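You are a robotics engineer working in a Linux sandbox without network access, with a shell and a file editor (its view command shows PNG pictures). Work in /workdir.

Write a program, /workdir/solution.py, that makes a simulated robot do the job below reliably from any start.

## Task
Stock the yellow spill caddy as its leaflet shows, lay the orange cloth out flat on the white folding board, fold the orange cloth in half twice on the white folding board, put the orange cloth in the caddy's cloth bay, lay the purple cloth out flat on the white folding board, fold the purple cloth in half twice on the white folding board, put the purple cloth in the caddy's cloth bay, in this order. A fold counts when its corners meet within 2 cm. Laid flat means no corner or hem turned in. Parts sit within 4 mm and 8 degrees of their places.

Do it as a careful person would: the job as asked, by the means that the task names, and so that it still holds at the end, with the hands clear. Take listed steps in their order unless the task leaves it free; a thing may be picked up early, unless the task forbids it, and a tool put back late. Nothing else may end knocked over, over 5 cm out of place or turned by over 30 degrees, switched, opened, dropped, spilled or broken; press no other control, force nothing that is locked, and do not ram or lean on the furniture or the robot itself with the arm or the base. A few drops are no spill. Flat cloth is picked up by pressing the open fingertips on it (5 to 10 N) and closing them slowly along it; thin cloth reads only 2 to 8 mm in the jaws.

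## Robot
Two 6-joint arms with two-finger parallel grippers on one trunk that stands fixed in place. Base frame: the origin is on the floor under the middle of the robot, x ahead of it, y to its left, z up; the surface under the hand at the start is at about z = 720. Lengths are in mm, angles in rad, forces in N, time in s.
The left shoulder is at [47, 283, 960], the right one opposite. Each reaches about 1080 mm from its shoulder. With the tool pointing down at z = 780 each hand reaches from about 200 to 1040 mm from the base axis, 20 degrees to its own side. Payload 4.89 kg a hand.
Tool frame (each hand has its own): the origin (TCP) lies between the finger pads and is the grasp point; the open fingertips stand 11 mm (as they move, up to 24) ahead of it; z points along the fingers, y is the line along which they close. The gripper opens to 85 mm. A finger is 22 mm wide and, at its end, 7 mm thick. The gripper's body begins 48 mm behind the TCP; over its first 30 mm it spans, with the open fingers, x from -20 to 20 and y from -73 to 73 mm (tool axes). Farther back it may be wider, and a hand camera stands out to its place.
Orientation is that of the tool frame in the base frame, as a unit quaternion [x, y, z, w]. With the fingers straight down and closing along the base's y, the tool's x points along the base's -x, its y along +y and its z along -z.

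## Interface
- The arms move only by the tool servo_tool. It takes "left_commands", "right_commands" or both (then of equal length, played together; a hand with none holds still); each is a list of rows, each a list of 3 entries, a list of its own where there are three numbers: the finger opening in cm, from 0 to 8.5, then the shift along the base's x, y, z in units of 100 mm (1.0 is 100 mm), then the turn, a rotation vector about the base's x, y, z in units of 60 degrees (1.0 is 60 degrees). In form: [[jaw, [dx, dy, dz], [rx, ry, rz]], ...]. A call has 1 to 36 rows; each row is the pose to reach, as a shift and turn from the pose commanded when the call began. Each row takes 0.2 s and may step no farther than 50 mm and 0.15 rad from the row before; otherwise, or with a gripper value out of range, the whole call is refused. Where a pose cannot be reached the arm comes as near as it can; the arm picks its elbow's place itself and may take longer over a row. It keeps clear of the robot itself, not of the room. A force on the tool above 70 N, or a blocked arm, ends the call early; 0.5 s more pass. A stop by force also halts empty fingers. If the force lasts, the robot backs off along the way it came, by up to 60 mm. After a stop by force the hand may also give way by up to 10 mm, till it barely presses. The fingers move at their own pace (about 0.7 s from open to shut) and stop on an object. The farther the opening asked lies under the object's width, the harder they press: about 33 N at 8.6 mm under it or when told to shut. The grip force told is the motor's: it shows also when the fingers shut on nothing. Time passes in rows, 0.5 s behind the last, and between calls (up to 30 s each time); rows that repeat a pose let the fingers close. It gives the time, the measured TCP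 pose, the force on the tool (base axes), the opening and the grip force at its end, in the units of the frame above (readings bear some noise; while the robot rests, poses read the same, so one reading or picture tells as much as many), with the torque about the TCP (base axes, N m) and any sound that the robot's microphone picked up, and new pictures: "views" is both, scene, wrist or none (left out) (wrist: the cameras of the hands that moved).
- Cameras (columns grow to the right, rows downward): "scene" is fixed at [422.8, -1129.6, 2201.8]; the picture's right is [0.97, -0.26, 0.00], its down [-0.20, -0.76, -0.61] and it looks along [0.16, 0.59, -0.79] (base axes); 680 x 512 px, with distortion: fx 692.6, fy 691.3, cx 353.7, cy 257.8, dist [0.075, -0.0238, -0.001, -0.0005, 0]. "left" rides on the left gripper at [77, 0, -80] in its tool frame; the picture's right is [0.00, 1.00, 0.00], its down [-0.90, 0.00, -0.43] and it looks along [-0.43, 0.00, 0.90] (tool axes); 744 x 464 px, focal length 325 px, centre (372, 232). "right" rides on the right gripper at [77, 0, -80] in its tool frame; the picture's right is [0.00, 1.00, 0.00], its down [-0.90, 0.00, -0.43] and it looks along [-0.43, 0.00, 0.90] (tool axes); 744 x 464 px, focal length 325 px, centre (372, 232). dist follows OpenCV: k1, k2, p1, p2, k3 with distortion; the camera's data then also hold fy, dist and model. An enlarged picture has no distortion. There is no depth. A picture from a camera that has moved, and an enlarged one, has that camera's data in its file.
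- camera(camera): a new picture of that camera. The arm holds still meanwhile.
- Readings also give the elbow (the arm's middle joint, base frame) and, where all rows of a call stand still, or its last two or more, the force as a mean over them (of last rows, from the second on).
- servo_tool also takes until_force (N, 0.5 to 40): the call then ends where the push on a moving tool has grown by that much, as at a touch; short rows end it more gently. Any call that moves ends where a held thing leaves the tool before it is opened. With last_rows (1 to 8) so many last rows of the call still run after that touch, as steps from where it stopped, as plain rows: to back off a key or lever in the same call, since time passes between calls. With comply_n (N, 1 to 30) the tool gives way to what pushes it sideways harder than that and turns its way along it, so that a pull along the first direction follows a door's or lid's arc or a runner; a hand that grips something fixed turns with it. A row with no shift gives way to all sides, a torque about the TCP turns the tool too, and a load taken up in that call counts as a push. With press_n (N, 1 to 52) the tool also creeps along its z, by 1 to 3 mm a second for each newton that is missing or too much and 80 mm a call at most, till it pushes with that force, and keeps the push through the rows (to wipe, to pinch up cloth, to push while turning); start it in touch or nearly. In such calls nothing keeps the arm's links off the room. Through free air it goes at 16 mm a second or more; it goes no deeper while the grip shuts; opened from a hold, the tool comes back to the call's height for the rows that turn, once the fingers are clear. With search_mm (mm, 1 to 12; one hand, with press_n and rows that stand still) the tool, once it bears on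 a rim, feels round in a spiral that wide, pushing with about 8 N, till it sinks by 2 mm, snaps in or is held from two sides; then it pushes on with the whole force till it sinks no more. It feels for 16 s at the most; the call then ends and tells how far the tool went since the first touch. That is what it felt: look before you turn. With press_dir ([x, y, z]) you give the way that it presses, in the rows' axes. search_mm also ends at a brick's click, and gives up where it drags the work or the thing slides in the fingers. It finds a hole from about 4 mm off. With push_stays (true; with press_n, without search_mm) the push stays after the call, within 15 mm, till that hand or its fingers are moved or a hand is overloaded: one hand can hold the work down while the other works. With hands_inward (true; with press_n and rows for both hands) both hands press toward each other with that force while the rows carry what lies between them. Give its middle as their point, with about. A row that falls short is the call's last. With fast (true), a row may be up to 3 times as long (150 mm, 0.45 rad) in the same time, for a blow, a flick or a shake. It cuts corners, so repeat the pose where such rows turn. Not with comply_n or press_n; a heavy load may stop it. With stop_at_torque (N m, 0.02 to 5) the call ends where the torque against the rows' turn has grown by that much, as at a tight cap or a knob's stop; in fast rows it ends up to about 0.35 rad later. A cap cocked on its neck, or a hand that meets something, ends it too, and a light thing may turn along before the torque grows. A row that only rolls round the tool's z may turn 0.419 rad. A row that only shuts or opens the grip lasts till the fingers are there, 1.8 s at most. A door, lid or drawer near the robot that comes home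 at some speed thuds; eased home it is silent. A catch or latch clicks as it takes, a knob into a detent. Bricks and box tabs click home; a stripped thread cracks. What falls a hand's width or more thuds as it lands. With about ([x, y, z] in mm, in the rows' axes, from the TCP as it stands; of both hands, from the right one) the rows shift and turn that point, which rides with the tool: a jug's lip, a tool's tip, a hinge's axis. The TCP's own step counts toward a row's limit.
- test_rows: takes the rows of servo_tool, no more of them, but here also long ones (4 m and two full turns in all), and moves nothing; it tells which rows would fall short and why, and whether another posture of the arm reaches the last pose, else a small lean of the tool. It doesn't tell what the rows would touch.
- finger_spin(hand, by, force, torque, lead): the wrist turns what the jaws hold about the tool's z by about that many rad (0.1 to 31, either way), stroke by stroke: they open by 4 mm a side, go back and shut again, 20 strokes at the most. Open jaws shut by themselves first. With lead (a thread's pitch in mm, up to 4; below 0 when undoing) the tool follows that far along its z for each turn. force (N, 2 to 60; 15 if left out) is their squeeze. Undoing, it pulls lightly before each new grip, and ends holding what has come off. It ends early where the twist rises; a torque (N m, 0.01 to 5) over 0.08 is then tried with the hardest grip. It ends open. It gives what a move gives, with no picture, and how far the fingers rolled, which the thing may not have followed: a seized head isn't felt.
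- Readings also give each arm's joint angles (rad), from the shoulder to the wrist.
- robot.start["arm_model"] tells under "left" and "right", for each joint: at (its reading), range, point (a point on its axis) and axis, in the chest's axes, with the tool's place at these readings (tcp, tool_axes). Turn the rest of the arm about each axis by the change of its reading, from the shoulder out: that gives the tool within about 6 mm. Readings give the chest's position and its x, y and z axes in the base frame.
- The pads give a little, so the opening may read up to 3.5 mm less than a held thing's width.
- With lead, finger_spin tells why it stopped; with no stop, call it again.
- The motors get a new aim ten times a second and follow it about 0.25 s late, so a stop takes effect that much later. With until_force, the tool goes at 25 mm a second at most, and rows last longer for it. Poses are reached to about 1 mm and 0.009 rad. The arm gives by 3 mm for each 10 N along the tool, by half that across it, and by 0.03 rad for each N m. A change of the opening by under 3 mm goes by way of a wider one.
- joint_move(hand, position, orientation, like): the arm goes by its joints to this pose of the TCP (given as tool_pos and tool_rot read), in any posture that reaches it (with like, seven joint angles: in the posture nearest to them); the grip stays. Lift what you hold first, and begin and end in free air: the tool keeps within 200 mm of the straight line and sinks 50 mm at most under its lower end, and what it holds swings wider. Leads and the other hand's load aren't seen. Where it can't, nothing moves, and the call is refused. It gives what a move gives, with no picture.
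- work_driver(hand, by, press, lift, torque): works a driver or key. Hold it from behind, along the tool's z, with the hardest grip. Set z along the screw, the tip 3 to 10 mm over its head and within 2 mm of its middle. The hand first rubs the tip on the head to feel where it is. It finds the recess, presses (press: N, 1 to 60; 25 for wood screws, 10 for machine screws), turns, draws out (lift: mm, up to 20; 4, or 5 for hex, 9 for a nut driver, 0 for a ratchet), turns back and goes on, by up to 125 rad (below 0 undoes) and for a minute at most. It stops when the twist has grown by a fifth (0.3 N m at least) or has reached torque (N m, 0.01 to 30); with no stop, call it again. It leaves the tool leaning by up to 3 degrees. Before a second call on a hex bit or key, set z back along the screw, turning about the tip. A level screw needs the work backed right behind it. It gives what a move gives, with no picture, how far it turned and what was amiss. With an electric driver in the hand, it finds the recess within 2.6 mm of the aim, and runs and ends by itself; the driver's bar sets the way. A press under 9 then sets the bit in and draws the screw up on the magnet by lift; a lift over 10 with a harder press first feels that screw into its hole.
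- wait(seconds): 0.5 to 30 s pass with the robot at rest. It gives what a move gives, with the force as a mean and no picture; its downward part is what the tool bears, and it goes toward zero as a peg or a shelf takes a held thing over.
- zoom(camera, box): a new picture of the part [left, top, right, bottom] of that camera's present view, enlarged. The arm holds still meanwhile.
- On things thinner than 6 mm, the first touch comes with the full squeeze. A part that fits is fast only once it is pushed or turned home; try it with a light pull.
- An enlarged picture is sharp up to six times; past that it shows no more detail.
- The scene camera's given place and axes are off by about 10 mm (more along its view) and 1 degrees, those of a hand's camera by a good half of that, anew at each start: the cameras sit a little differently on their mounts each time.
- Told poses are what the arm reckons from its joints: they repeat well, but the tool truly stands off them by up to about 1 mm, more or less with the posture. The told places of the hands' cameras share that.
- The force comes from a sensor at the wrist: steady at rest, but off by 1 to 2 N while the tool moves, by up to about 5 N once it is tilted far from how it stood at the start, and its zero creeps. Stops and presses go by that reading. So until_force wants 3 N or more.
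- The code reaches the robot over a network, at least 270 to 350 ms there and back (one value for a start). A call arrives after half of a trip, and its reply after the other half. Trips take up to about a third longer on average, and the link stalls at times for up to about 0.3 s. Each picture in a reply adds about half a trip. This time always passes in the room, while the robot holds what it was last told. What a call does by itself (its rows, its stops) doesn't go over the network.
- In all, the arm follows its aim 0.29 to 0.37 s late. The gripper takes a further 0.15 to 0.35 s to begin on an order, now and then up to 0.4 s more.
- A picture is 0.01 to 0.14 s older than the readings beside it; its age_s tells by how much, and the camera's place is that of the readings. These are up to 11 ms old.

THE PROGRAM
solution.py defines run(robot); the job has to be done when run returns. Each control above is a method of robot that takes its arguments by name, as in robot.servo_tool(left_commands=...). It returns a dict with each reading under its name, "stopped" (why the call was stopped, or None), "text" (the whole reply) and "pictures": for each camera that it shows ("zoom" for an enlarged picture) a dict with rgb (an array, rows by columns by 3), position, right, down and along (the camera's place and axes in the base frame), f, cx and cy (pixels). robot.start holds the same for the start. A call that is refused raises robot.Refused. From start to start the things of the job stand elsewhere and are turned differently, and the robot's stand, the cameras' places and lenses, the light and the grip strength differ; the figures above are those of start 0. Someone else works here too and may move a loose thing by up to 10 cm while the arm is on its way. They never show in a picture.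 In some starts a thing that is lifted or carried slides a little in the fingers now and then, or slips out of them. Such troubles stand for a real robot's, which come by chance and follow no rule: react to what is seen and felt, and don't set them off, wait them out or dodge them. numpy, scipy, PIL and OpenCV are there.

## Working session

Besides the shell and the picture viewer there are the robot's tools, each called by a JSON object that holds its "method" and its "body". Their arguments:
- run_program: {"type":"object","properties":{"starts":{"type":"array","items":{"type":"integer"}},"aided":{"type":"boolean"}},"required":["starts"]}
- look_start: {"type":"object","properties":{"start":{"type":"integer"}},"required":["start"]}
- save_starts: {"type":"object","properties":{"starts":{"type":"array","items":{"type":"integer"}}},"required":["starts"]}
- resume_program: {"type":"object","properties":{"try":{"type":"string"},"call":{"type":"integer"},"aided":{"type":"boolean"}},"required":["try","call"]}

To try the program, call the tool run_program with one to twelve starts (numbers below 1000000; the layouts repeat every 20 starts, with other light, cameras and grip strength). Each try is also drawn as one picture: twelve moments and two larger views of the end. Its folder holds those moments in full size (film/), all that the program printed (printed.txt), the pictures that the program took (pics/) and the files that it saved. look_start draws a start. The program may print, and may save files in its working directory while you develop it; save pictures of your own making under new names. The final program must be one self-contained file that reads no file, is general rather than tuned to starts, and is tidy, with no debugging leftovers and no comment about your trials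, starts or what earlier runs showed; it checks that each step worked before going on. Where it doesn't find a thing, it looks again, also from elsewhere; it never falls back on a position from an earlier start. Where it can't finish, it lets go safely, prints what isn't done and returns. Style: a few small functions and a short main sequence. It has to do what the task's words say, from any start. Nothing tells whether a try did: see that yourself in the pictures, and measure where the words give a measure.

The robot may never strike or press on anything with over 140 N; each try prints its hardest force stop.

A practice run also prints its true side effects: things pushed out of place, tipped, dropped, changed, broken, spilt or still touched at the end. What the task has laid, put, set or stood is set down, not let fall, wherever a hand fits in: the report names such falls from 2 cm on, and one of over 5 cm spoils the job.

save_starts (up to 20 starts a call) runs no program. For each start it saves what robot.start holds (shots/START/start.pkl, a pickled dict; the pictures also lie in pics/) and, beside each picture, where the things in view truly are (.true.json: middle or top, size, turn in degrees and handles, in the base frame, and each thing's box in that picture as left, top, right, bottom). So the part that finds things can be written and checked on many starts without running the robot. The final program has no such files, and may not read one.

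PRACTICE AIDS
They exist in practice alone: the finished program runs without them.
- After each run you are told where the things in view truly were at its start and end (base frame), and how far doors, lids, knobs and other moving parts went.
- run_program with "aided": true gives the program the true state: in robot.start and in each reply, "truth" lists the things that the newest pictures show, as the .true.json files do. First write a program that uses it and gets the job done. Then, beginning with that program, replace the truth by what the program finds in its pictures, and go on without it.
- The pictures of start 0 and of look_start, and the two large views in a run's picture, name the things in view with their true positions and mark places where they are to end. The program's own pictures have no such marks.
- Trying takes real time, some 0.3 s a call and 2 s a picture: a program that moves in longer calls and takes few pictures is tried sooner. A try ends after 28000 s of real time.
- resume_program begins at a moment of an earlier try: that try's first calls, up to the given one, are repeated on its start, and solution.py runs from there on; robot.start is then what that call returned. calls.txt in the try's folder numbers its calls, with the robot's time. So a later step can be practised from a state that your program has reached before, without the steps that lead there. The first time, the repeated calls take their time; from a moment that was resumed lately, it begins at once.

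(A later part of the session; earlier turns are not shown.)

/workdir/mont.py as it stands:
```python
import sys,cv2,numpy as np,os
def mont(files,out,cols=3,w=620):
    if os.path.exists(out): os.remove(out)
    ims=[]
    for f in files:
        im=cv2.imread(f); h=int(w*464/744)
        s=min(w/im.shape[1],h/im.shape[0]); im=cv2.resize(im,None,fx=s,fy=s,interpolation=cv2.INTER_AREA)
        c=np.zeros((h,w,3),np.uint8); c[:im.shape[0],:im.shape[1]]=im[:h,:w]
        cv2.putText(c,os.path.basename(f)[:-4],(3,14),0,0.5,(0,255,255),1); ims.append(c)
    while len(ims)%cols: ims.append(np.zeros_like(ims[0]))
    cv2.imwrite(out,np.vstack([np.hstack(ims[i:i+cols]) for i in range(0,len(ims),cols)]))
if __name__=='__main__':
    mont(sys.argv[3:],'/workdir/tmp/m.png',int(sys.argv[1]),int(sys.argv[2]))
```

View /workdir/tmp/m.png

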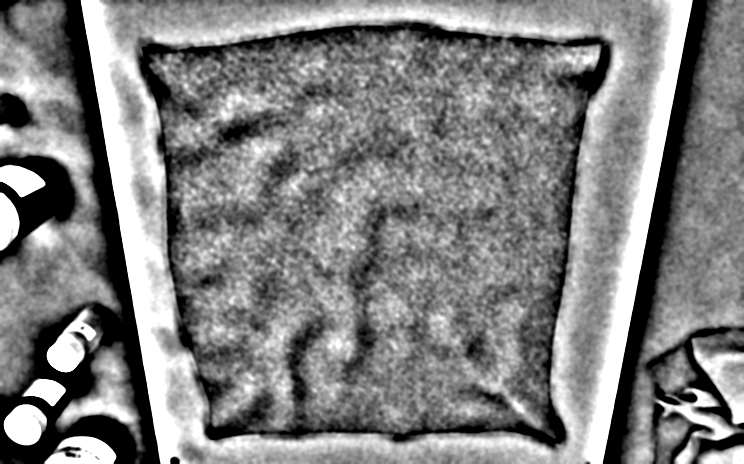

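```bash
cd /workdir && ls && wc -l src/*.py && cat src/a_core.py
```

```text
__pycache__
build.sh
last.sh
lastlog.sh
lib0.py
lib1.py
mont.py
mounts.py
off.py
pics
res.sh
runs
shots
smoke.py
solution.py
src
start0
tmp
  251 src/a_core.py
   67 src/b_calib.py
  208 src/c_parts.py
  284 src/d_stock.py
   32 src/dev.py
  111 src/e_sight.py
  230 src/f_cloth.py
  146 src/g_fold.py
 1329 total
"""Stock the spill caddy, then flatten, fold and stow the orange and the purple cloth.

Lengths are in mm and angles in degrees, in the robot's base frame.
"""
from collections import namedtuple
from itertools import combinations, permutations, product

import cv2
import numpy as np
from scipy.ndimage import gaussian_filter1d, minimum_filter1d
from scipy.optimize import least_squares
from scipy.spatial.transform import Rotation as Rot

HANDS = ('left', 'right')
SIDE = {'left': 1, 'right': -1}
SHOULDER = {hand: np.array([60.0, 420 * SIDE[hand], 960]) for hand in HANDS}
TABLE_Z = 720.0
BOARD_Z = 723.0
BOARD_SIZE = 360.0
DOT_RADIUS = 237.5
SAFE_Z = 875.0
UP = np.array([0.0, 0.0, 1.0])
CAMERA_AT = np.array([77.0, 0.0, -80.0])
CAMERA_ALONG = np.array([-0.43, 0.0, 0.903])


class Failed(Exception):
    """A step did not do what it should."""


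# ---------------------------------------------------------------- geometry

def unit(v):
    return np.asarray(v, float) / np.linalg.norm(v)


def heading(v):
    return np.degrees(np.arctan2(v[1], v[0]))


def toward(angle):
    return np.array([np.cos(np.radians(angle)), np.sin(np.radians(angle))])


def wrap(angle, period=360):
    return (angle + period / 2) % period - period / 2


def ramp(value, zero, one):
    return np.clip((value - zero) / (one - zero), 0, 1)


def at(xy, z):
    return np.array([xy[0], xy[1], z], float)


def spin(angle):
    return Rot.from_euler('z', angle, degrees=True)


def ori(yaw=0.0, lean=0.0):
    """Fingers down, the camera behind them as seen along yaw, the tips leaning ahead by lean."""
    return spin(yaw) * Rot.from_euler('y', 180 - lean, degrees=True)


def tip_length(jaw):
    """How far the fingertips stand ahead of the TCP at this opening."""
    return float(np.interp(jaw, [10, 25, 40, 60, 72, 85], [24, 23.7, 22.3, 18.5, 15.2, 10.7]))


def posture(hand, pos, rot):
    """How far the arm is stretched at this pose, and how far its last joint is rolled."""
    axis = rot.apply(UP)
    wrist = np.asarray(pos) - 242 * axis - SHOULDER[hand]
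    offset = np.degrees(np.arcsin(min(1, 134 / np.linalg.norm(wrist[:2]))))
    out = at(toward(heading(wrist) + SIDE[hand] * offset), 0)
    link = unit(np.cross(axis, np.cross(UP, out)))
    end = wrist - 100 * link
    return np.hypot(end @ out, end[2]), heading(-rot.inv().apply(link))


def in_reach(hand, pos, rot):
    stretch, roll = posture(hand, pos, rot)
    return stretch < 803 and abs(roll) < 171


def drawn_in(hand, pos, rot):
    """This position, or the nearest one toward the shoulder that does not overstretch the arm."""
    inward = at(unit(SHOULDER[hand][:2] - pos[:2]), 0)
    return next(p for p in pos + np.arange(0, 600, 3)[:, None] * inward if posture(hand, p, rot)[0] < 806)


def turn_of(hand, pos, rot):
    """The tool's swing from straight down and its yaw, counted so that it never passes the wrist's stop."""
    swing = Rot.align_vectors([rot.apply(UP)], [-UP])[0]
    pan = heading(pos - SHOULDER[hand]) + 10 * SIDE[hand]
    yaw = pan + wrap(heading((swing.inv() * rot).apply([-1, 0, 0])) - pan)
    return np.r_[swing.as_rotvec(degrees=True)[:2], yaw]


# ---------------------------------------------------------------- pictures

class View:
    """A hand camera's picture, with its mount error and colour cast taken out."""

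    def __init__(self, picture, mount=np.zeros(6), gain=np.ones(3)):
        told = np.array([picture['right'], picture['down'], picture['along']], float).T
        self.picture = picture
        self.centre = np.asarray(picture['position']) + told @ mount[:3]
        self.axes = told @ Rot.from_rotvec(mount[3:], degrees=True).as_matrix()
        self.lens = np.array([[picture['f'], 0, picture['cx'] - 0.5],
                              [0, picture['f'], picture['cy'] - 0.5], [0, 0, 1]])
        self.gain = gain

    def pixel(self, points):
        p = (np.asarray(points, float) - self.centre) @ self.axes @ self.lens.T
        return p[..., :2] / np.maximum(p[..., 2:], 1e-6)

    def point(self, pixels, z):
        """Where the rays through these pixels meet the level z."""
        pixels = np.asarray(pixels, float)
        rays = np.insert(pixels, 2, 1, axis=-1) @ np.linalg.inv(self.lens).T @ self.axes.T
        return self.centre + rays * (z - self.centre[2]) / rays[..., 2:]

    def shows(self, pixels):
        """Which pixels of a whole picture are inside it and clear of the open fingers."""
        col, row = np.abs(pixels[..., 0] - 372), pixels[..., 1]
        return (col < 370) & (row > 1) & (row < np.where(col > 75, 265 + np.maximum(col - 190, 0) * 0.5, 430))

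    def sample(self, points):
        """Colours (0 to 1, the board near 0.8) at a grid of points; black outside the picture."""
        px = self.pixel(points).astype(np.float32)
        rgb = cv2.remap(self.picture['rgb'].astype(np.float32), px[..., 0], px[..., 1], cv2.INTER_LINEAR)
        return rgb * (self.gain / 255).astype(np.float32)


class Plan:
    """A view redrawn from straight above on the level z; columns run along x, rows along y."""

    def __init__(self, view, centre, half, z, scale=1.0):
        self.scale = scale
        self.origin = np.asarray(centre[:2], float) - half
        steps = np.arange(0, 2 * half, scale)
        x, y = np.meshgrid(self.origin[0] + steps, self.origin[1] + steps)
        self.rgb = view.sample(np.dstack([x, y, np.full_like(x, z)]))

    def xy(self, pixels):
        return self.origin + np.asarray(pixels, float) * self.scale

    def px(self, xy):
        return (np.asarray(xy, float)[..., :2] - self.origin) / self.scale


def disc(radius):
    size = 2 * int(round(radius)) + 1
    return cv2.getStructuringElement(cv2.MORPH_ELLIPSE, (size, size))


def outlines(mask):
    """Outer contours of a mask, the largest first."""
    found = cv2.findContours(mask.astype(np.uint8), cv2.RETR_EXTERNAL, cv2.CHAIN_APPROX_NONE)[0]
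    return [c[:, 0] for c in sorted(found, key=cv2.contourArea, reverse=True)]


# ---------------------------------------------------------------- arms

class Arms:
    """Moves the hands to absolute poses and keeps the newest readings."""

    def __init__(self, robot):
        self.robot = robot
        self.note(robot.start)
        self.jaw = {h: 0.0 if self.read(h, 'finger_force') > 8 else min(85.0, self.width(h)) for h in HANDS}
        self.mount = {h: np.zeros(6) for h in HANDS}
        self.gain = {h: np.ones(3) for h in HANDS}

    def note(self, reply):
        self.reply = reply
        self.pos = {h: self.read(h, 'tool_pos') for h in HANDS}
        self.rot = {h: Rot.from_quat(self.read(h, 'tool_rot')) for h in HANDS}

    def read(self, hand, name):
        return np.array(self.reply[f'{hand}_{name}'], float)

    def width(self, hand):
        return float(self.read(hand, 'grip_width'))

    def play(self, paths, **options):
        """Plays one list of (position, rotation, opening) a hand; tells whether a touch ended it."""
        for first in range(0, len(next(iter(paths.values()))), 36):
            rows = {h: path[first:first + 36] for h, path in paths.items()}
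            commands = {f'{h}_commands': [[jaw / 10, ((pos - self.pos[h]) / 100).tolist(),
                                           ((rot * self.rot[h].inv()).as_rotvec(degrees=True) / 60).tolist()]
                                          for pos, rot, jaw in rows[h]] for h in rows}
            self.note(self.robot.servo_tool(**commands, **options))
            self.jaw.update({h: rows[h][-1][2] for h in rows})
            if 'out of reach' in self.reply['text']:
                raise Failed('a pose was out of reach')
            if self.reply['stopped']:
                if 'until_force' in options or 'search_mm' in options:
                    return True
                raise Failed(f"a move was stopped ({self.reply['stopped']})")
        return False

    def go(self, goals, step=40, hold=0, **options):
        """Moves through the goals: one (position, rotation, opening) a hand, or a list; None keeps."""
        goals = {h: g if isinstance(g, list) else [g] for h, g in goals.items()}
        paths = {h: [(self.pos[h], self.rot[h], self.jaw[h])] for h in goals}
        for leg in zip(*goals.values()):
            starts, changes, jaws = {}, {}, {}
            for h, goal in zip(goals, leg):
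                pos, rot, jaws[h] = (old if new is None else new for old, new in zip(paths[h][-1], goal))
                starts[h] = np.r_[paths[h][-1][0], turn_of(h, *paths[h][-1][:2])]
                changes[h] = np.r_[pos, turn_of(h, np.asarray(pos), rot)] - starts[h]
            count = 1 + int(max(max(np.linalg.norm(c[:3]) / step, np.linalg.norm(c[3:]) / 7) for c in changes.values()))
            for h in goals:
                for state in starts[h] + np.arange(1, count + 1)[:, None] / count * changes[h]:
                    rot = Rot.from_rotvec([*state[3:5], 0], degrees=True) * ori(state[5])
                    paths[h].append((drawn_in(h, state[:3], rot), rot, jaws[h]))
        return self.play({h: path[1:] + path[-1:] * hold for h, path in paths.items()}, **options)

    def look(self, hand, box=None):
        if box is None:
            picture = self.robot.camera(camera=hand)['pictures'][hand]
        else:
            picture = self.robot.zoom(camera=hand, box=[int(b) for b in box])['pictures']['zoom']
        return View(picture, self.mount[hand], self.gain[hand])


def look_at(arms, hand, target, distance, yaw, lean, sight=CAMERA_ALONG):
    """Takes a picture with the target on this line of sight, leaning more if need be; an empty hand opens for it."""
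    for more in range(0, 40, 4):
        rot = ori(yaw, lean + more)
        pos = np.asarray(target) - rot.apply(CAMERA_AT + distance * sight)
        if in_reach(hand, pos, rot):
            break
    arms.go({hand: (at(pos, max(pos[2], SAFE_Z)), rot, 85 if arms.jaw[hand] else 0)}, hold=1)
    return arms.look(hand)


def park(arms, *hands):
    """Takes the hands straight up and then out of the way."""
    arms.go({h: [(at(arms.pos[h], max(arms.pos[h][2], SAFE_Z + 20)), None, None),
                 ([600, 400 * SIDE[h], 980], ori(), 85)] for h in hands})


def make_way(arms, hand):
    """Parks the other hand, unless it is out of this one's way already."""
    other = HANDS[hand == 'left']
    if arms.pos[other][1] * SIDE[other] < 380 or arms.pos[other][0] > 620:
        park(arms, other)
```

```bash
cd /workdir && cat src/e_sight.py src/f_cloth.py
```

```text
# ---------------------------------------------------------------- seeing the cloths

CLOTH_SIZE = 280.0
ABOVE_FINGERS = np.array([-0.154, 0.0, 0.988])
# A colour belongs to the cloth if all rows of its tests weigh it above zero.
Cloth = namedtuple('Cloth', 'name tests')
CLOTHS = [Cloth('orange cloth', [(1, -1.6, 0), (1, 0, -1.6), (-0.1, 1, -0.8)]),
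          Cloth('purple cloth', [(0, -1.3, 1), (1, -1, 0), (-0.9, 0, 1)])]
# A point of the outline: the bearing into the cloth, the angle between its edges, and how much of its tip is missing.
Corner = namedtuple('Corner', 'xy inward angle blunt')


def cloth_outline(view, cloth, centre, half, z=BOARD_Z + 2, least=2500):
    """The outline of the cloth's largest patch, in steps of 1 mm and anticlockwise; None if none shows."""
    plan = Plan(view, centre, half, z, min(1.0, half / 160))
    rgb = cv2.GaussianBlur(plan.rgb, (0, 0), 1)
    mask = (rgb @ np.float32(cloth.tests).T).min(axis=2) > 0.004
    mask = cv2.morphologyEx(mask.astype(np.uint8), cv2.MORPH_CLOSE, disc(2))
    found = outlines(cv2.morphologyEx(mask, cv2.MORPH_OPEN, disc(1)))
    if not found or cv2.contourArea(found[0]) * plan.scale ** 2 < least:
        return None
    ring = gaussian_filter1d(plan.xy(found[0][::-1]), 1.2, axis=0, mode='wrap')
    way = np.r_[0, np.cumsum(np.linalg.norm(np.diff(ring, axis=0), axis=1))]
    return np.array([np.interp(np.arange(0, way[-1]), way, column) for column in ring.T]).T


def area(outline):
    return cv2.contourArea(np.float32(outline))


def middle_of(outline):
    m = cv2.moments(np.float32(outline)[:, None])
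    return np.array([m['m10'], m['m01']]) / m['m00']


def corners_of(outline, reach=26):
    """The outline's pointed places, anticlockwise."""
    ahead, behind = np.roll(outline, -reach, axis=0) - outline, np.roll(outline, reach, axis=0) - outline
    angles = (heading(behind.T) - heading(ahead.T)) % 360
    corners = []
    for i in np.flatnonzero((angles < 135) & (angles == minimum_filter1d(angles, 2 * reach, mode='wrap'))):
        edges = [outline[(i + way * np.arange(5, reach + 5)) % len(outline)] for way in (1, -1)]
        a, b = (unit(edge[-8:].mean(axis=0) - edge[:8].mean(axis=0)) for edge in edges)
        along = np.linalg.lstsq(np.c_[a, -b], edges[1].mean(axis=0) - edges[0].mean(axis=0), rcond=None)[0][0]
        tip = edges[0].mean(axis=0) + along * a
        blunt = np.linalg.norm(outline - tip, axis=1).min()
        corners.append(Corner(tip if blunt < 6 else outline[i], heading(a + b), (heading(b) - heading(a)) % 360, blunt))
    return corners


def enlarged(arms, hand, view, outline):
    """An enlarged picture of the part of the view that holds this outline."""
    pixels = view.pixel(np.insert(outline, 2, BOARD_Z, axis=1))
    return arms.look(hand, np.clip([*pixels.min(axis=0) - 12, *pixels.max(axis=0) + 12], 0, [744, 464] * 2))


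def find_cloth(arms, cloth, near):
    """The cloth's outline from above, looking at this place first and then all over the table."""
    for spot in (near, [800, 320], [800, -400], [800, 0]):
        for last in (False, False, True):
            hand = 'left' if spot[1] > -140 else 'right'
            make_way(arms, hand)
            view = look_at(arms, hand, at(spot, BOARD_Z), 540, 0, -5, ABOVE_FINGERS)
            outline = cloth_outline(view, cloth, [820, spot[1]], 400)
            if outline is None:
                break
            whole = view.shows(view.pixel(np.insert(outline, 2, BOARD_Z, axis=1))[:, None] + [[0, -4], [0, 4]]).all()
            if last or whole and abs(middle_of(outline)[1] - spot[1]) < 120:
                sharp = cloth_outline(enlarged(arms, hand, view, outline), cloth, middle_of(outline), np.ptp(outline, axis=0).max())
                return outline if sharp is None else sharp
            spot = middle_of(outline)
    raise Failed(f'the {cloth.name} was not found')


def corner_near(view, cloth, xy, within):
    """The corner near this place, as a view from close by shows it."""
    outline = cloth_outline(view, cloth, xy, within + 45, least=400)
    corners = [] if outline is None else corners_of(outline, 22)
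    corner = min(corners, key=lambda c: np.linalg.norm(c.xy - xy), default=None)
    print('   close look', xy, corner and (corner.xy, round(corner.inward), round(corner.angle), round(corner.blunt, 1)))
    if corner is None or np.linalg.norm(corner.xy - xy) > within:
        raise Failed(f'a corner of the {cloth.name} is not where it should be')
    return corner


def oddness(corner):
    """Near 0 for what looks like one of the cloth's own corners."""
    return abs(corner.angle - 85) / 20 + corner.blunt / 3


def four_corners(outline):
    """The corners of a four-sided outline, anticlockwise from the near right one; None for another shape."""
    corners = corners_of(outline)
    if len(corners) < 4:
        return None
    corners = max(combinations(corners, 4), key=lambda four: area([c.xy for c in four]))
    first = np.argmin([c.xy @ toward(45) for c in corners])
    return corners[first:] + corners[:first]


def sides_of(corners):
    points = np.array([c.xy for c in corners])
    return np.linalg.norm(np.roll(points, -1, axis=0) - points, axis=1)


def bulge(outline, corners):
    """How far the outline strays from the straight lines between its corners."""
    polygon = np.float32([c.xy for c in corners])
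    return max(abs(cv2.pointPolygonTest(polygon, tuple(p), True)) for p in outline[::4])


# ---------------------------------------------------------------- pinching cloth

BITE = 21.0
CORNER_JAW = 38.0
TAUT_SPAN = 220.0


def tip_pose(xy, z, rot, jaw):
    """The goal that puts the middle of the fingertips over xy and their lowest edge at z."""
    slant = np.abs(rot.as_matrix()[2])
    return at(xy, z + 9 * slant[0] + (jaw / 2 + 5) * slant[1]) - rot.apply(tip_length(jaw) * UP), rot, jaw


def upright_enough(hand, xy, yaw):
    """The least leaning rotation at this yaw with which the hand reaches the place, or None."""
    rots = (ori(yaw, lean) for lean in sorted(range(-27, 28, 3), key=abs))
    return next((rot for rot in rots if all(in_reach(hand, *tip_pose(xy, z, rot, 0)[:2]) for z in (TABLE_Z, 800))), None)


def rub(arms, drifts, jaw, force):
    """Presses the fingertips on the cloth, and slowly brings the jaws to this opening while the hands drift."""
    arms.go({h: (None, None, None) for h in drifts}, hold=2, press_n=force)
    show(arms, '   press')
    shares = np.minimum(np.arange(1, 11) / 7, 1)
    arms.play({h: [(arms.pos[h] + at(share * np.asarray(drift), 0) + arms.rot[h].apply([0.15 * (row % 2), 0, 0]),
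                    arms.rot[h], arms.jaw[h] + share * (jaw - arms.jaw[h])) for row, share in enumerate(shares)]
               for h, drift in drifts.items()}, press_n=force)
    show(arms, '   rubbed')


def pinch(arms, spots, jaw, z, force):
    """Pinches up the cloth; spots gives each hand its place, rotation and drift."""
    arms.go({h: [tip_pose(xy, z + rise, rot, jaw) for rise in (40, 3)] for h, (xy, rot, _) in spots.items()}, step=30)
    rub(arms, {h: spot[2] for h, spot in spots.items()}, 0, force)
    arms.go({h: (arms.pos[h] + 5 * UP, None, 0) for h in spots}, hold=2)
    slack = [h for h in spots if arms.read(h, 'finger_force') < 18]
    if slack:
        arms.play({h: [(arms.pos[h], arms.rot[h], opening) for opening in (arms.width(h) + 3.2, 0)] for h in slack})
    show(arms, '   pinched')


def rise(arms, hands):
    arms.go({h: (at(arms.pos[h], max(arms.pos[h][2], 810)), None, None) for h in hands}, step=25)


class Hold:
    """The hands that pinch a cloth, moved as one; facing is the bearing from them into the cloth."""

    def __init__(self, arms, hands, facing):
        tips = {h: arms.pos[h] + arms.rot[h].apply(tip_length(0) * UP) for h in hands}
        self.arms, self.facing, self.tilt = arms, facing, 0
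        self.xy = np.mean(list(tips.values()), axis=0)[:2]
        self.height = min(tip[2] for tip in tips.values()) - BOARD_Z
        self.offset = {h: spin(-facing).apply(tips[h] - at(self.xy, 0))[:2] for h in hands}
        self.rot = {h: spin(-facing) * arms.rot[h] for h in hands}
        self.check()

    def check(self):
        if min(self.arms.width(h) for h in self.rot) < 0.4:
            raise Failed('the cloth is not in the fingers')

    def pose(self, hand, x, y, facing, height, tilt):
        rot = Rot.from_euler('yz', [-tilt, facing], degrees=True) * self.rot[hand]
        return tip_pose([x, y] + spin(facing).apply(at(self.offset[hand], 0))[:2], BOARD_Z + height, rot, 0)

    def go(self, *stations, **options):
        """Moves through stations of (place, facing, height over the board, tilt of the tips toward the cloth)."""
        states = [np.r_[self.xy, self.facing, self.height, self.tilt]]
        for xy, facing, height, tilt in stations:
            turn = wrap(facing - states[-1][2])
            states += list(np.linspace(states[-1], [*xy, states[-1][2] + turn, height, tilt], 2 + int(abs(turn) / 20))[1:])
        self.xy, (self.facing, self.height, self.tilt) = states[-1][:2], states[-1][2:]
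        touched = self.arms.go({h: [self.pose(h, *state) for state in states[1:]] for h in self.rot}, **options)
        show(self.arms, '   moved')
        if DEBUG.get('views'): [self.arms.look(h) for h in self.rot]
        self.check()
        return touched

    def widen(self, span):
        """Moves the hands apart to this span, or till the cloth is taut between them."""
        self.offset = {h: span / 2 * unit(offset) for h, offset in self.offset.items()}
        if self.go((self.xy, self.facing, self.height, self.tilt), step=1.5, until_force=3):
            reached = Hold(self.arms, HANDS, self.facing).offset
            self.offset = {h: offset - 2 * unit(offset) for h, offset in reached.items()}


def bite_at(corner):
    return corner.xy + 1.4 * BITE * toward(corner.inward)


def pinch_corners(arms, cloth, corners):
    """Pinches up a corner with each of these hands, across its diagonal; gives the corners as seen from close by."""
    rots = {h: upright_enough(h, bite_at(c), c.inward) for h, c in corners.items()}
    arms.go({h: (at(arms.pos[h], max(arms.pos[h][2], SAFE_Z)), None, None) for h in corners})
    arms.go({h: [tip_pose(c.xy + ahead * toward(c.inward), z, rots[h], CORNER_JAW) for ahead, z in ((0, SAFE_Z), (25, 795))]
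             for h, c in corners.items()}, hold=1)
    corners = {h: corner_near(arms.look(h), cloth, c.xy, 20) for h, c in corners.items()}
    middle = np.mean([c.xy for c in corners.values()], axis=0)
    drifts = {h: (middle - c.xy) * 0.095 * (np.linalg.norm(middle - c.xy) > 120) for h, c in corners.items()}
    pinch(arms, {h: (bite_at(c), rots[h], drifts[h]) for h, c in corners.items()}, CORNER_JAW, BOARD_Z + 2, 8)
    return corners


def set_down(hold, xy):
    """Lands the held corners and lets go of them."""
    hold.go((xy, hold.facing, 5, min(hold.tilt, 0)), step=18)
    hold.arms.go({h: (None, None, 30) for h in hold.rot}, hold=3)


def stroke_out(arms, hands):
    """Flattens the ridges of two corners just let go, by drawing them outward under the opening fingertips."""
    inward = {h: unit(arms.rot[h].apply([-1, 0, 0]) * [1, 1, 0]) for h in hands}
    arms.go({h: (arms.pos[h] + 14 * inward[h] + 2 * UP, None, None) for h in hands})
    rub(arms, {h: -16 * inward[h] for h in hands}, 54, 3)
    rise(arms, hands)


# ---------------------------------------------------------------- laying a cloth flat

def on_board(outline, board):
    return np.abs(outline - board).max() < BOARD_SIZE / 2 + 5


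def lies_flat(outline, board):
    """Whether the cloth shows its full size, four whole corners and straight hems, square on the board."""
    corners = four_corners(outline)
    if corners is None:
        return False
    print('   flat?', round(area(outline) / CLOTH_SIZE ** 2, 3), sides_of(corners), round(bulge(outline, corners), 1),
          [(round(c.angle), round(c.blunt, 1)) for c in corners])
    return (area(outline) > 0.895 * CLOTH_SIZE ** 2 and sides_of(corners).min() > CLOTH_SIZE - 22
            and all(c.blunt < 5 and c.angle < 110 for c in corners) and bulge(outline, corners) < 20
            and on_board(outline, board) and abs(wrap(heading(corners[3].xy - corners[0].xy) - 90)) < 20)


def can_pinch(hand, corner):
    return corner.xy[1] * SIDE[hand] > -215 and upright_enough(hand, bite_at(corner), corner.inward) is not None


def best_pair(outline, doubts):
    """The two points that are likeliest the ends of the near or the far hem, or None."""
    options = []
    for left, right in permutations(corners_of(outline), 2):
        hem, span = heading(left.xy - right.xy), np.linalg.norm(left.xy - right.xy)
        turn = np.sign((middle_of(outline) - right.xy) @ toward(hem + 90))
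        skew = max(abs(wrap(left.inward - hem - 135 * turn)), abs(wrap(right.inward - hem - 45 * turn)))
        if 130 < span < CLOTH_SIZE + 12 and abs(wrap(hem - 90)) < 50 and skew < 60 and can_pinch('left', left):
            cost = doubts(left) + doubts(right) + skew / 25 + max(0, np.linalg.norm(right.xy - SHOULDER['right'][:2]) - 920) / 50
            options.append((cost, {'left': left, 'right': right}, hem + 90 * turn))
    print('   pairs', [(round(c, 1), p['left'].xy.round(), p['right'].xy.round()) for c, p, _ in sorted(options, key=lambda o: o[0])[:3]])
    return min(options, key=lambda option: option[0], default=(None, None, None))[1:]


def fetch(arms, cloth, pair, board):
    """With the left hand, draws the right one of two corners away from the other and toward the board."""
    corner = pinch_corners(arms, cloth, {'left': pair['right']})['left']
    hold = Hold(arms, ['left'], corner.inward)
    way = heading(pair['left'].xy - board + [110, 0])
    goal = pair['left'].xy - (CLOTH_SIZE - 45) * toward(way)
    hold.go((hold.xy, hold.facing, 25, 0), (goal, way + wrap(corner.inward - way) / 2, 25, 0), step=20)
    set_down(hold, goal)
    rise(arms, ['left'])


def spread(arms, cloth, pair, facing, board):
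    """Holds the cloth taut by two corners and draws it onto the board, away from the side that they are on."""
    pinch_corners(arms, cloth, pair)
    hold, far = Hold(arms, HANDS, facing), abs(wrap(facing)) > 90
    hold.rot = {h: ori(45 * SIDE[h] * (1 if far else -1)) for h in HANDS}
    facing, end = 180 * far, board + [112, 0] if far else board - [CLOTH_SIZE / 2, 0]
    hold.go((hold.xy + 10 * toward(hold.facing), hold.facing, 70, 0), ((hold.xy + board) / 2 - [70, 0], facing, 220, 0),
            (board - [100, 0], facing, 320, 0))
    hold.widen(TAUT_SPAN)
    way = ((-250, 290, 0), (-250, 120, 0), (-170, 70, 0), (90, 20, 0)) if far else ((150, 290, 22), (120, 240, 22), (-60, 50, 0))
    hold.go(*((board + [x, 0], facing, z, tilt) for x, z, tilt in way), step=28)
    set_down(hold, end)
    stroke_out(arms, HANDS)


def trail(hold, board):
    """Lays a cloth that one hand holds across the board, and lets go."""
    tilt = -22 if 'left' in hold.rot else -10
    hold.go((hold.xy, hold.facing, max(250, hold.height), 0), (board + [-60, 170], 100, 370, 0), (board + [-20, -60], 100, 70, tilt), step=30)
    set_down(hold, board + [0, -150])
    rise(hold.arms, list(hold.rot))


def drag(arms, cloth, outline, doubts, board):
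    """Brings a bunched cloth onto the board by its likeliest corner."""
    options = [(doubts(corner) - SIDE[hand] * corner.xy[1] / 1000, hand, corner)
               for corner, hand in product(corners_of(outline), HANDS) if can_pinch(hand, corner)]
    if not options:
        raise Failed(f'no corner of the {cloth.name} can be reached')
    _, hand, corner = min(options, key=lambda option: option[0])
    print('   drag', hand, corner)
    make_way(arms, hand)
    pinch_corners(arms, cloth, {hand: corner})
    trail(Hold(arms, [hand], corner.inward), board)


def open_out(arms, cloth, outline, board, held):
    """Makes one move toward laying the cloth flat on the board; gives the places where corners were let go."""
    rng = np.random.default_rng(int(arms.reply['time']))

    def doubts(corner):
        """Corners that hung free in the last move are less likely to be turned in than those that were held."""
        return oddness(corner) + 3 * any(np.linalg.norm(corner.xy - xy) < 60 for xy in held) + rng.uniform(0, 0.3)

    pair, facing = best_pair(outline, doubts)
    if pair is None:
        drag(arms, cloth, outline, doubts, board)
    elif not can_pinch('right', pair['right']) or np.linalg.norm(pair['left'].xy - pair['right'].xy) < 190:
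        fetch(arms, cloth, pair, board)
    else:
        spread(arms, cloth, pair, facing, board)
        return [arms.pos[h][:2] for h in HANDS]
    return []


def let_go(arms, board):
    """Ends a failed move: a cloth that still hangs from a hand is laid on the board, and the hands are parked."""
    holding = [h for h in HANDS if arms.jaw[h] == 0 and arms.width(h) > 0.4 and (arms.pos[h][2] > 810 or arms.pos[h][0] < 600)][:1]
    free = [h for h in HANDS if h not in holding]
    arms.go({h: (None, None, max(30, arms.jaw[h])) for h in free}, hold=2)
    park(arms, *free)
    for h in holding:
        trail(Hold(arms, [h], heading(arms.rot[h].apply([-1, 0, 0]))), board)
        park(arms, h)
```

```bash
cd /workdir && cat src/g_fold.py src/dev.py build.sh res.sh lastlog.sh
```

```text
# ---------------------------------------------------------------- folding

FIRST_SPINE = -42.0
# How a ridge is pinched: the jaws' opening, the hands' lean, the push, and how far the upper half creeps as it lands.
Ridge = namedtuple('Ridge', 'jaw lean force creep')
THIN_RIDGE = Ridge(44, 0, 6, 1)
THICK_RIDGE = Ridge(56, 15, 9, 7)


def gaps(pairs, point, across):
    """How far apart each pair of corners ends in a fold along the line through this point."""
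    normal = toward(across + 90)
    return np.array([np.linalg.norm(a - 2 * ((a - point) @ normal) * normal - b) for a, b in pairs])


def pinch_ridge(arms, cloth, outline, pairs, weights, ridge):
    """Pinches up the line that folds each hand's pair of corners together, anew till the cameras show that it will."""
    for limit in (10, 12, 15, 18):
        point = np.average(np.mean(pairs, axis=1), axis=0, weights=weights)
        across = min(np.arange(-180, 0, 0.25), key=lambda bearing: gaps(pairs, point, bearing) ** 2 @ weights)
        allowance = ridge.creep / 2 * toward(across - 90)
        line = outline[np.abs((outline - point) @ toward(across + 90)) < 10]
        spots = {}
        for h in HANDS:
            inward = across + 90 - 90 * SIDE[h]
            depths = (line - point) @ toward(inward)
            xy = point + allowance + (depths[depths < depths.min() + 30].mean() + 17) * toward(inward)
            spots[h] = (xy, ori(inward, ridge.lean), 3 * toward(inward))
        arms.go({h: tip_pose(xy + rot.apply([30, 0, 0])[:2], 820, rot, ridge.jaw) for h, (xy, rot, _) in spots.items()})
        pinch(arms, spots, ridge.jaw, BOARD_Z + 3, ridge.force)
        hold = Hold(arms, HANDS, across - 90)
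        hold.go((hold.xy, hold.facing, 25, 0), step=15, hold=1)
        reach = CLOTH_SIZE / 2 - ridge.jaw / 2 - 10
        pairs = [[corner_near(view, cloth, np.mean(pair, axis=0) + reach * unit(xy - np.mean(pair, axis=0)), 35).xy for xy in pair]
                 for view, pair in zip(map(arms.look, HANDS), pairs)]
        apart = gaps(pairs, hold.xy - allowance, heading(arms.pos['right'] - arms.pos['left']))
        print('   gaps', apart, 'across', across)
        if (apart * weights).max() < limit:
            return hold
        hold.go((hold.xy, hold.facing, 4, 0), step=10)
        rub(arms, {h: -spot[2] for h, spot in spots.items()}, ridge.jaw + 12, 4)
        rise(arms, HANDS)
    raise Failed(f'the {cloth.name} was not pinched on its middle line')


def comb(hold, board, y, stations):
    """Lifts the ridge till both halves hang, draws them over the table's edge and through the stations, and lets go."""
    arms = hold.arms
    hold.go((hold.xy, hold.facing, 162, 0), *((board + [-260, y], 180, z, 0) for z in (162, 62)), step=28, hold=2)
    hold.go(*((board + [x, y], 180, z, 0) for x, z in ((-185, 42), (-85, 27))), *stations, step=20)
    on = at(-toward(hold.facing), 0)
    arms.go({h: [(None, None, 30)] * 3 + [(arms.pos[h] + s * on + z * UP, None, None) for s, z in ((25, 8), (35, 70))]
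             for h in HANDS}, step=20)


def fold_once(arms, cloth, outline, board):
    """Folds the flat cloth, and leaves the strip aslant so that both hands can reach its middle line."""
    c = [corner.xy for corner in four_corners(outline)]
    hold = pinch_ridge(arms, cloth, outline, [c[2:], c[:2]], [1, 1], THIN_RIDGE)
    end = board - [20, 0] + 75 * toward(FIRST_SPINE)
    comb(hold, board, 10, [(end - 70 * toward(0.7 * FIRST_SPINE), 180 + 0.45 * FIRST_SPINE, 20, -10),
                           (end - 25 * toward(FIRST_SPINE), 180 + FIRST_SPINE, 14, -10), (end, 180 + FIRST_SPINE, 8, -10)])


def fold_again(arms, cloth, outline, board):
    """Folds the strip; the cloth's own corners, on the left hand's side, count most."""
    c = sorted((corner.xy for corner in four_corners(outline)), key=lambda xy: xy @ toward(FIRST_SPINE))
    hold = pinch_ridge(arms, cloth, outline, [c[:2], c[2:]], [1, 0.6], THICK_RIDGE)
    comb(hold, board, -30, [(board + [x, -30], 180, z, 0) for x, z in ((-5, 14), (15, 9))])


def is_folded(outline, length):
    """Whether the outline is that of the cloth folded to half its width and to this length."""
    corners = four_corners(outline)
    if corners is None:
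        return False
    sides = np.sort(sides_of(corners))
    print('   folded?', length, round(area(outline) / (length * CLOTH_SIZE / 2), 3), sides, round(bulge(outline, corners), 1))
    return (np.abs(sides - [CLOTH_SIZE / 2, CLOTH_SIZE / 2, length, length]).max() < 20 and bulge(outline, corners) < 20
            and 0.8 < area(outline) / (length * CLOTH_SIZE / 2) < 1.12)


# ---------------------------------------------------------------- stowing

CARRY_JAW = 50.0


def in_bay(outline, caddy):
    offset = outline - caddy.place(0, BAY_ROW)
    return (np.abs(np.c_[offset @ toward(caddy.yaw), offset @ toward(caddy.yaw - 90)]) < BAY_HALF + 4).all()


def put_in_bay(arms, cloth, outline, caddy, along):
    """Takes the folded cloth by its last fold and draws it, trailing, over the caddy's wall into the bay."""
    middle, facing = middle_of(outline), caddy.yaw + 90
    out = 0 if middle[1] > -70 else facing - 180
    a, b = sorted((corner.xy for corner in four_corners(outline)), key=lambda xy: xy @ toward(out))[2:]
    out += wrap(heading(a - b) + 90 - out, 180)
    line = outline[np.abs((outline - middle) @ toward(out + 90)) < 10]
    spot = middle + (((line - middle) @ toward(out)).max() - CARRY_JAW / 2 + 1) * toward(out)
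    wall, end = BAY_ROW - BAY_HALF[1], caddy.place(along, BAY_ROW + BAY_HALF[1] - 58)
    farthest = max(end, caddy.place(along, wall - 40), key=lambda xy: np.linalg.norm(xy - SHOULDER['right'][:2]))
    rot = upright_enough('right', farthest, caddy.yaw)
    if rot is None:
        raise Failed('the bay is out of reach')
    rot = spin(out + 180 - facing) * rot
    make_way(arms, 'right')
    arms.go({'right': tip_pose(spot, 840, rot, CARRY_JAW)})
    pinch(arms, {'right': (spot, rot, 3 * toward(out))}, CARRY_JAW, BOARD_Z + 8, 10)
    hold = Hold(arms, ['right'], out + 180)
    way = [(caddy.place(along, wall + across), facing, z, 0) for across, z in ((-120, 25), (-40, 48), (40, 48))]
    way = [station for station in way if (station[0] - hold.xy) @ toward(facing) < 0]
    hold.go((hold.xy + 12 * toward(out), hold.facing, 20 if len(way) == 3 else 48, 0), *way, (end, facing, 22, 0), step=18)
    set_down(hold, end)
    rise(arms, ['right'])


def stow_cloth(arms, cloth, board, caddy, along):
    """Looks at the cloth again and again, each time making the next move that it is ready for."""
    near, held, folds = [800, 320], [], 0
    for _ in range(22):
        try:
            outline = find_cloth(arms, cloth, near)
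            near = board
            verdict('seen %d' % folds)
            if lies_flat(outline, board):
                folds = 1
                fold_once(arms, cloth, outline, board)
            elif folds and is_folded(outline, CLOTH_SIZE):
                folds = 2
                fold_again(arms, cloth, outline, board)
            elif folds == 2 and is_folded(outline, CLOTH_SIZE / 2):
                if in_bay(outline, caddy):
                    return caddy
                caddy = locate_caddy(arms)
                near = caddy.place(along, BAY_ROW)
                put_in_bay(arms, cloth, outline, caddy, along)
            else:
                if DEBUG.get('strict') and folds: raise SystemExit
                folds, held = 0, open_out(arms, cloth, outline, board, held)
        except Failed as trouble:
            print('TROUBLE', cloth.name, trouble, arms.reply['time'])
            let_go(arms, board)
    raise Failed(f'the {cloth.name} is not folded in the bay')
import re


def show(A, tag=''):
    r = A.reply
    print(tag, 't=%.1f' % r['time'], *['%s %s F%s w%.1f g%.0f;' % (h[0], np.int32(np.round(r[h+'_tool_pos'])), np.int32(np.round(r[h+'_force'])), r[h+'_grip_width'], r[h+'_finger_force']) for h in HANDS if r[h+'_grip_width'] < 84], r['stopped'] or '')

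np.set_printoptions(precision=1, suppress=True, linewidth=200)
_print = print
def print(*a, **k):
    with open('log.txt', 'a') as f:
        f.write(re.sub(r'(\.\d\d)\d+', r'\1', ' '.join(map(str, a)).replace('np.float64', '').replace('array', '')) + '\n')
    if a and str(a[0]).startswith(('TROUBLE', 'Not done', 'DONE')): _print(*a, **k)

_look = Arms.look
def _peek(self, hand, box=None):
    r = self.robot.camera(camera=hand) if box is None else self.robot.zoom(camera=hand, box=[int(b) for b in box])
    for t in r.get('truth', []):
        if t['name'] == DEBUG.get('cloth'):
            c = np.array(t['own_corners']); DEBUG['true'] = t
            d = np.linalg.norm(c[:, None] - c[None], axis=2)[np.triu_indices(4, 1)]
            if DEBUG.get('lastc') == c.tolist(): continue
            DEBUG['lastc'] = c.tolist()
            print('      true', c.astype(int).tolist(), 'open', t['lies_open'], 'top', t['top_z'], 'd', d.round().astype(int))
    return View(r['pictures'][hand if box is None else 'zoom'], self.mount[hand], self.gain[hand])
Arms.look = _peek

def verdict(tag):
    t = DEBUG.get('true')
    if t:
        c = np.array(t['own_corners']); d = np.linalg.norm(c[:, None] - c[None], axis=2)[np.triu_indices(4, 1)]
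        print('==', tag, t['name'][:6], 'open', t['lies_open'], 'top', t['top_z'], np.sort(d).round().astype(int))
#!/bin/bash
# build.sh: sources + dev helpers + the run() given on stdin
cd /workdir; cat src/[a-y]_*.py src/dev.py - > solution.py; python3 -m py_compile solution.py
#!/bin/bash
# res.sh calfile cloth_index < body
(echo; echo "def run(robot):"; echo "    arms = Arms(robot); board = np.array([785., 30]); cloth = CLOTHS[$2]; DEBUG['cloth'] = cloth.name"; cat tmp/$1; cat -) | ./build.sh
#!/bin/bash
d=$(ls -d /workdir/runs/* | tail -1); echo $d; cut -c1-190 $d/log.txt
python3 /workdir/mont.py ${1:-4} ${2:-420} $(ls $d/pics/*.png | grep -v 000_ | ${3:-cat})
```

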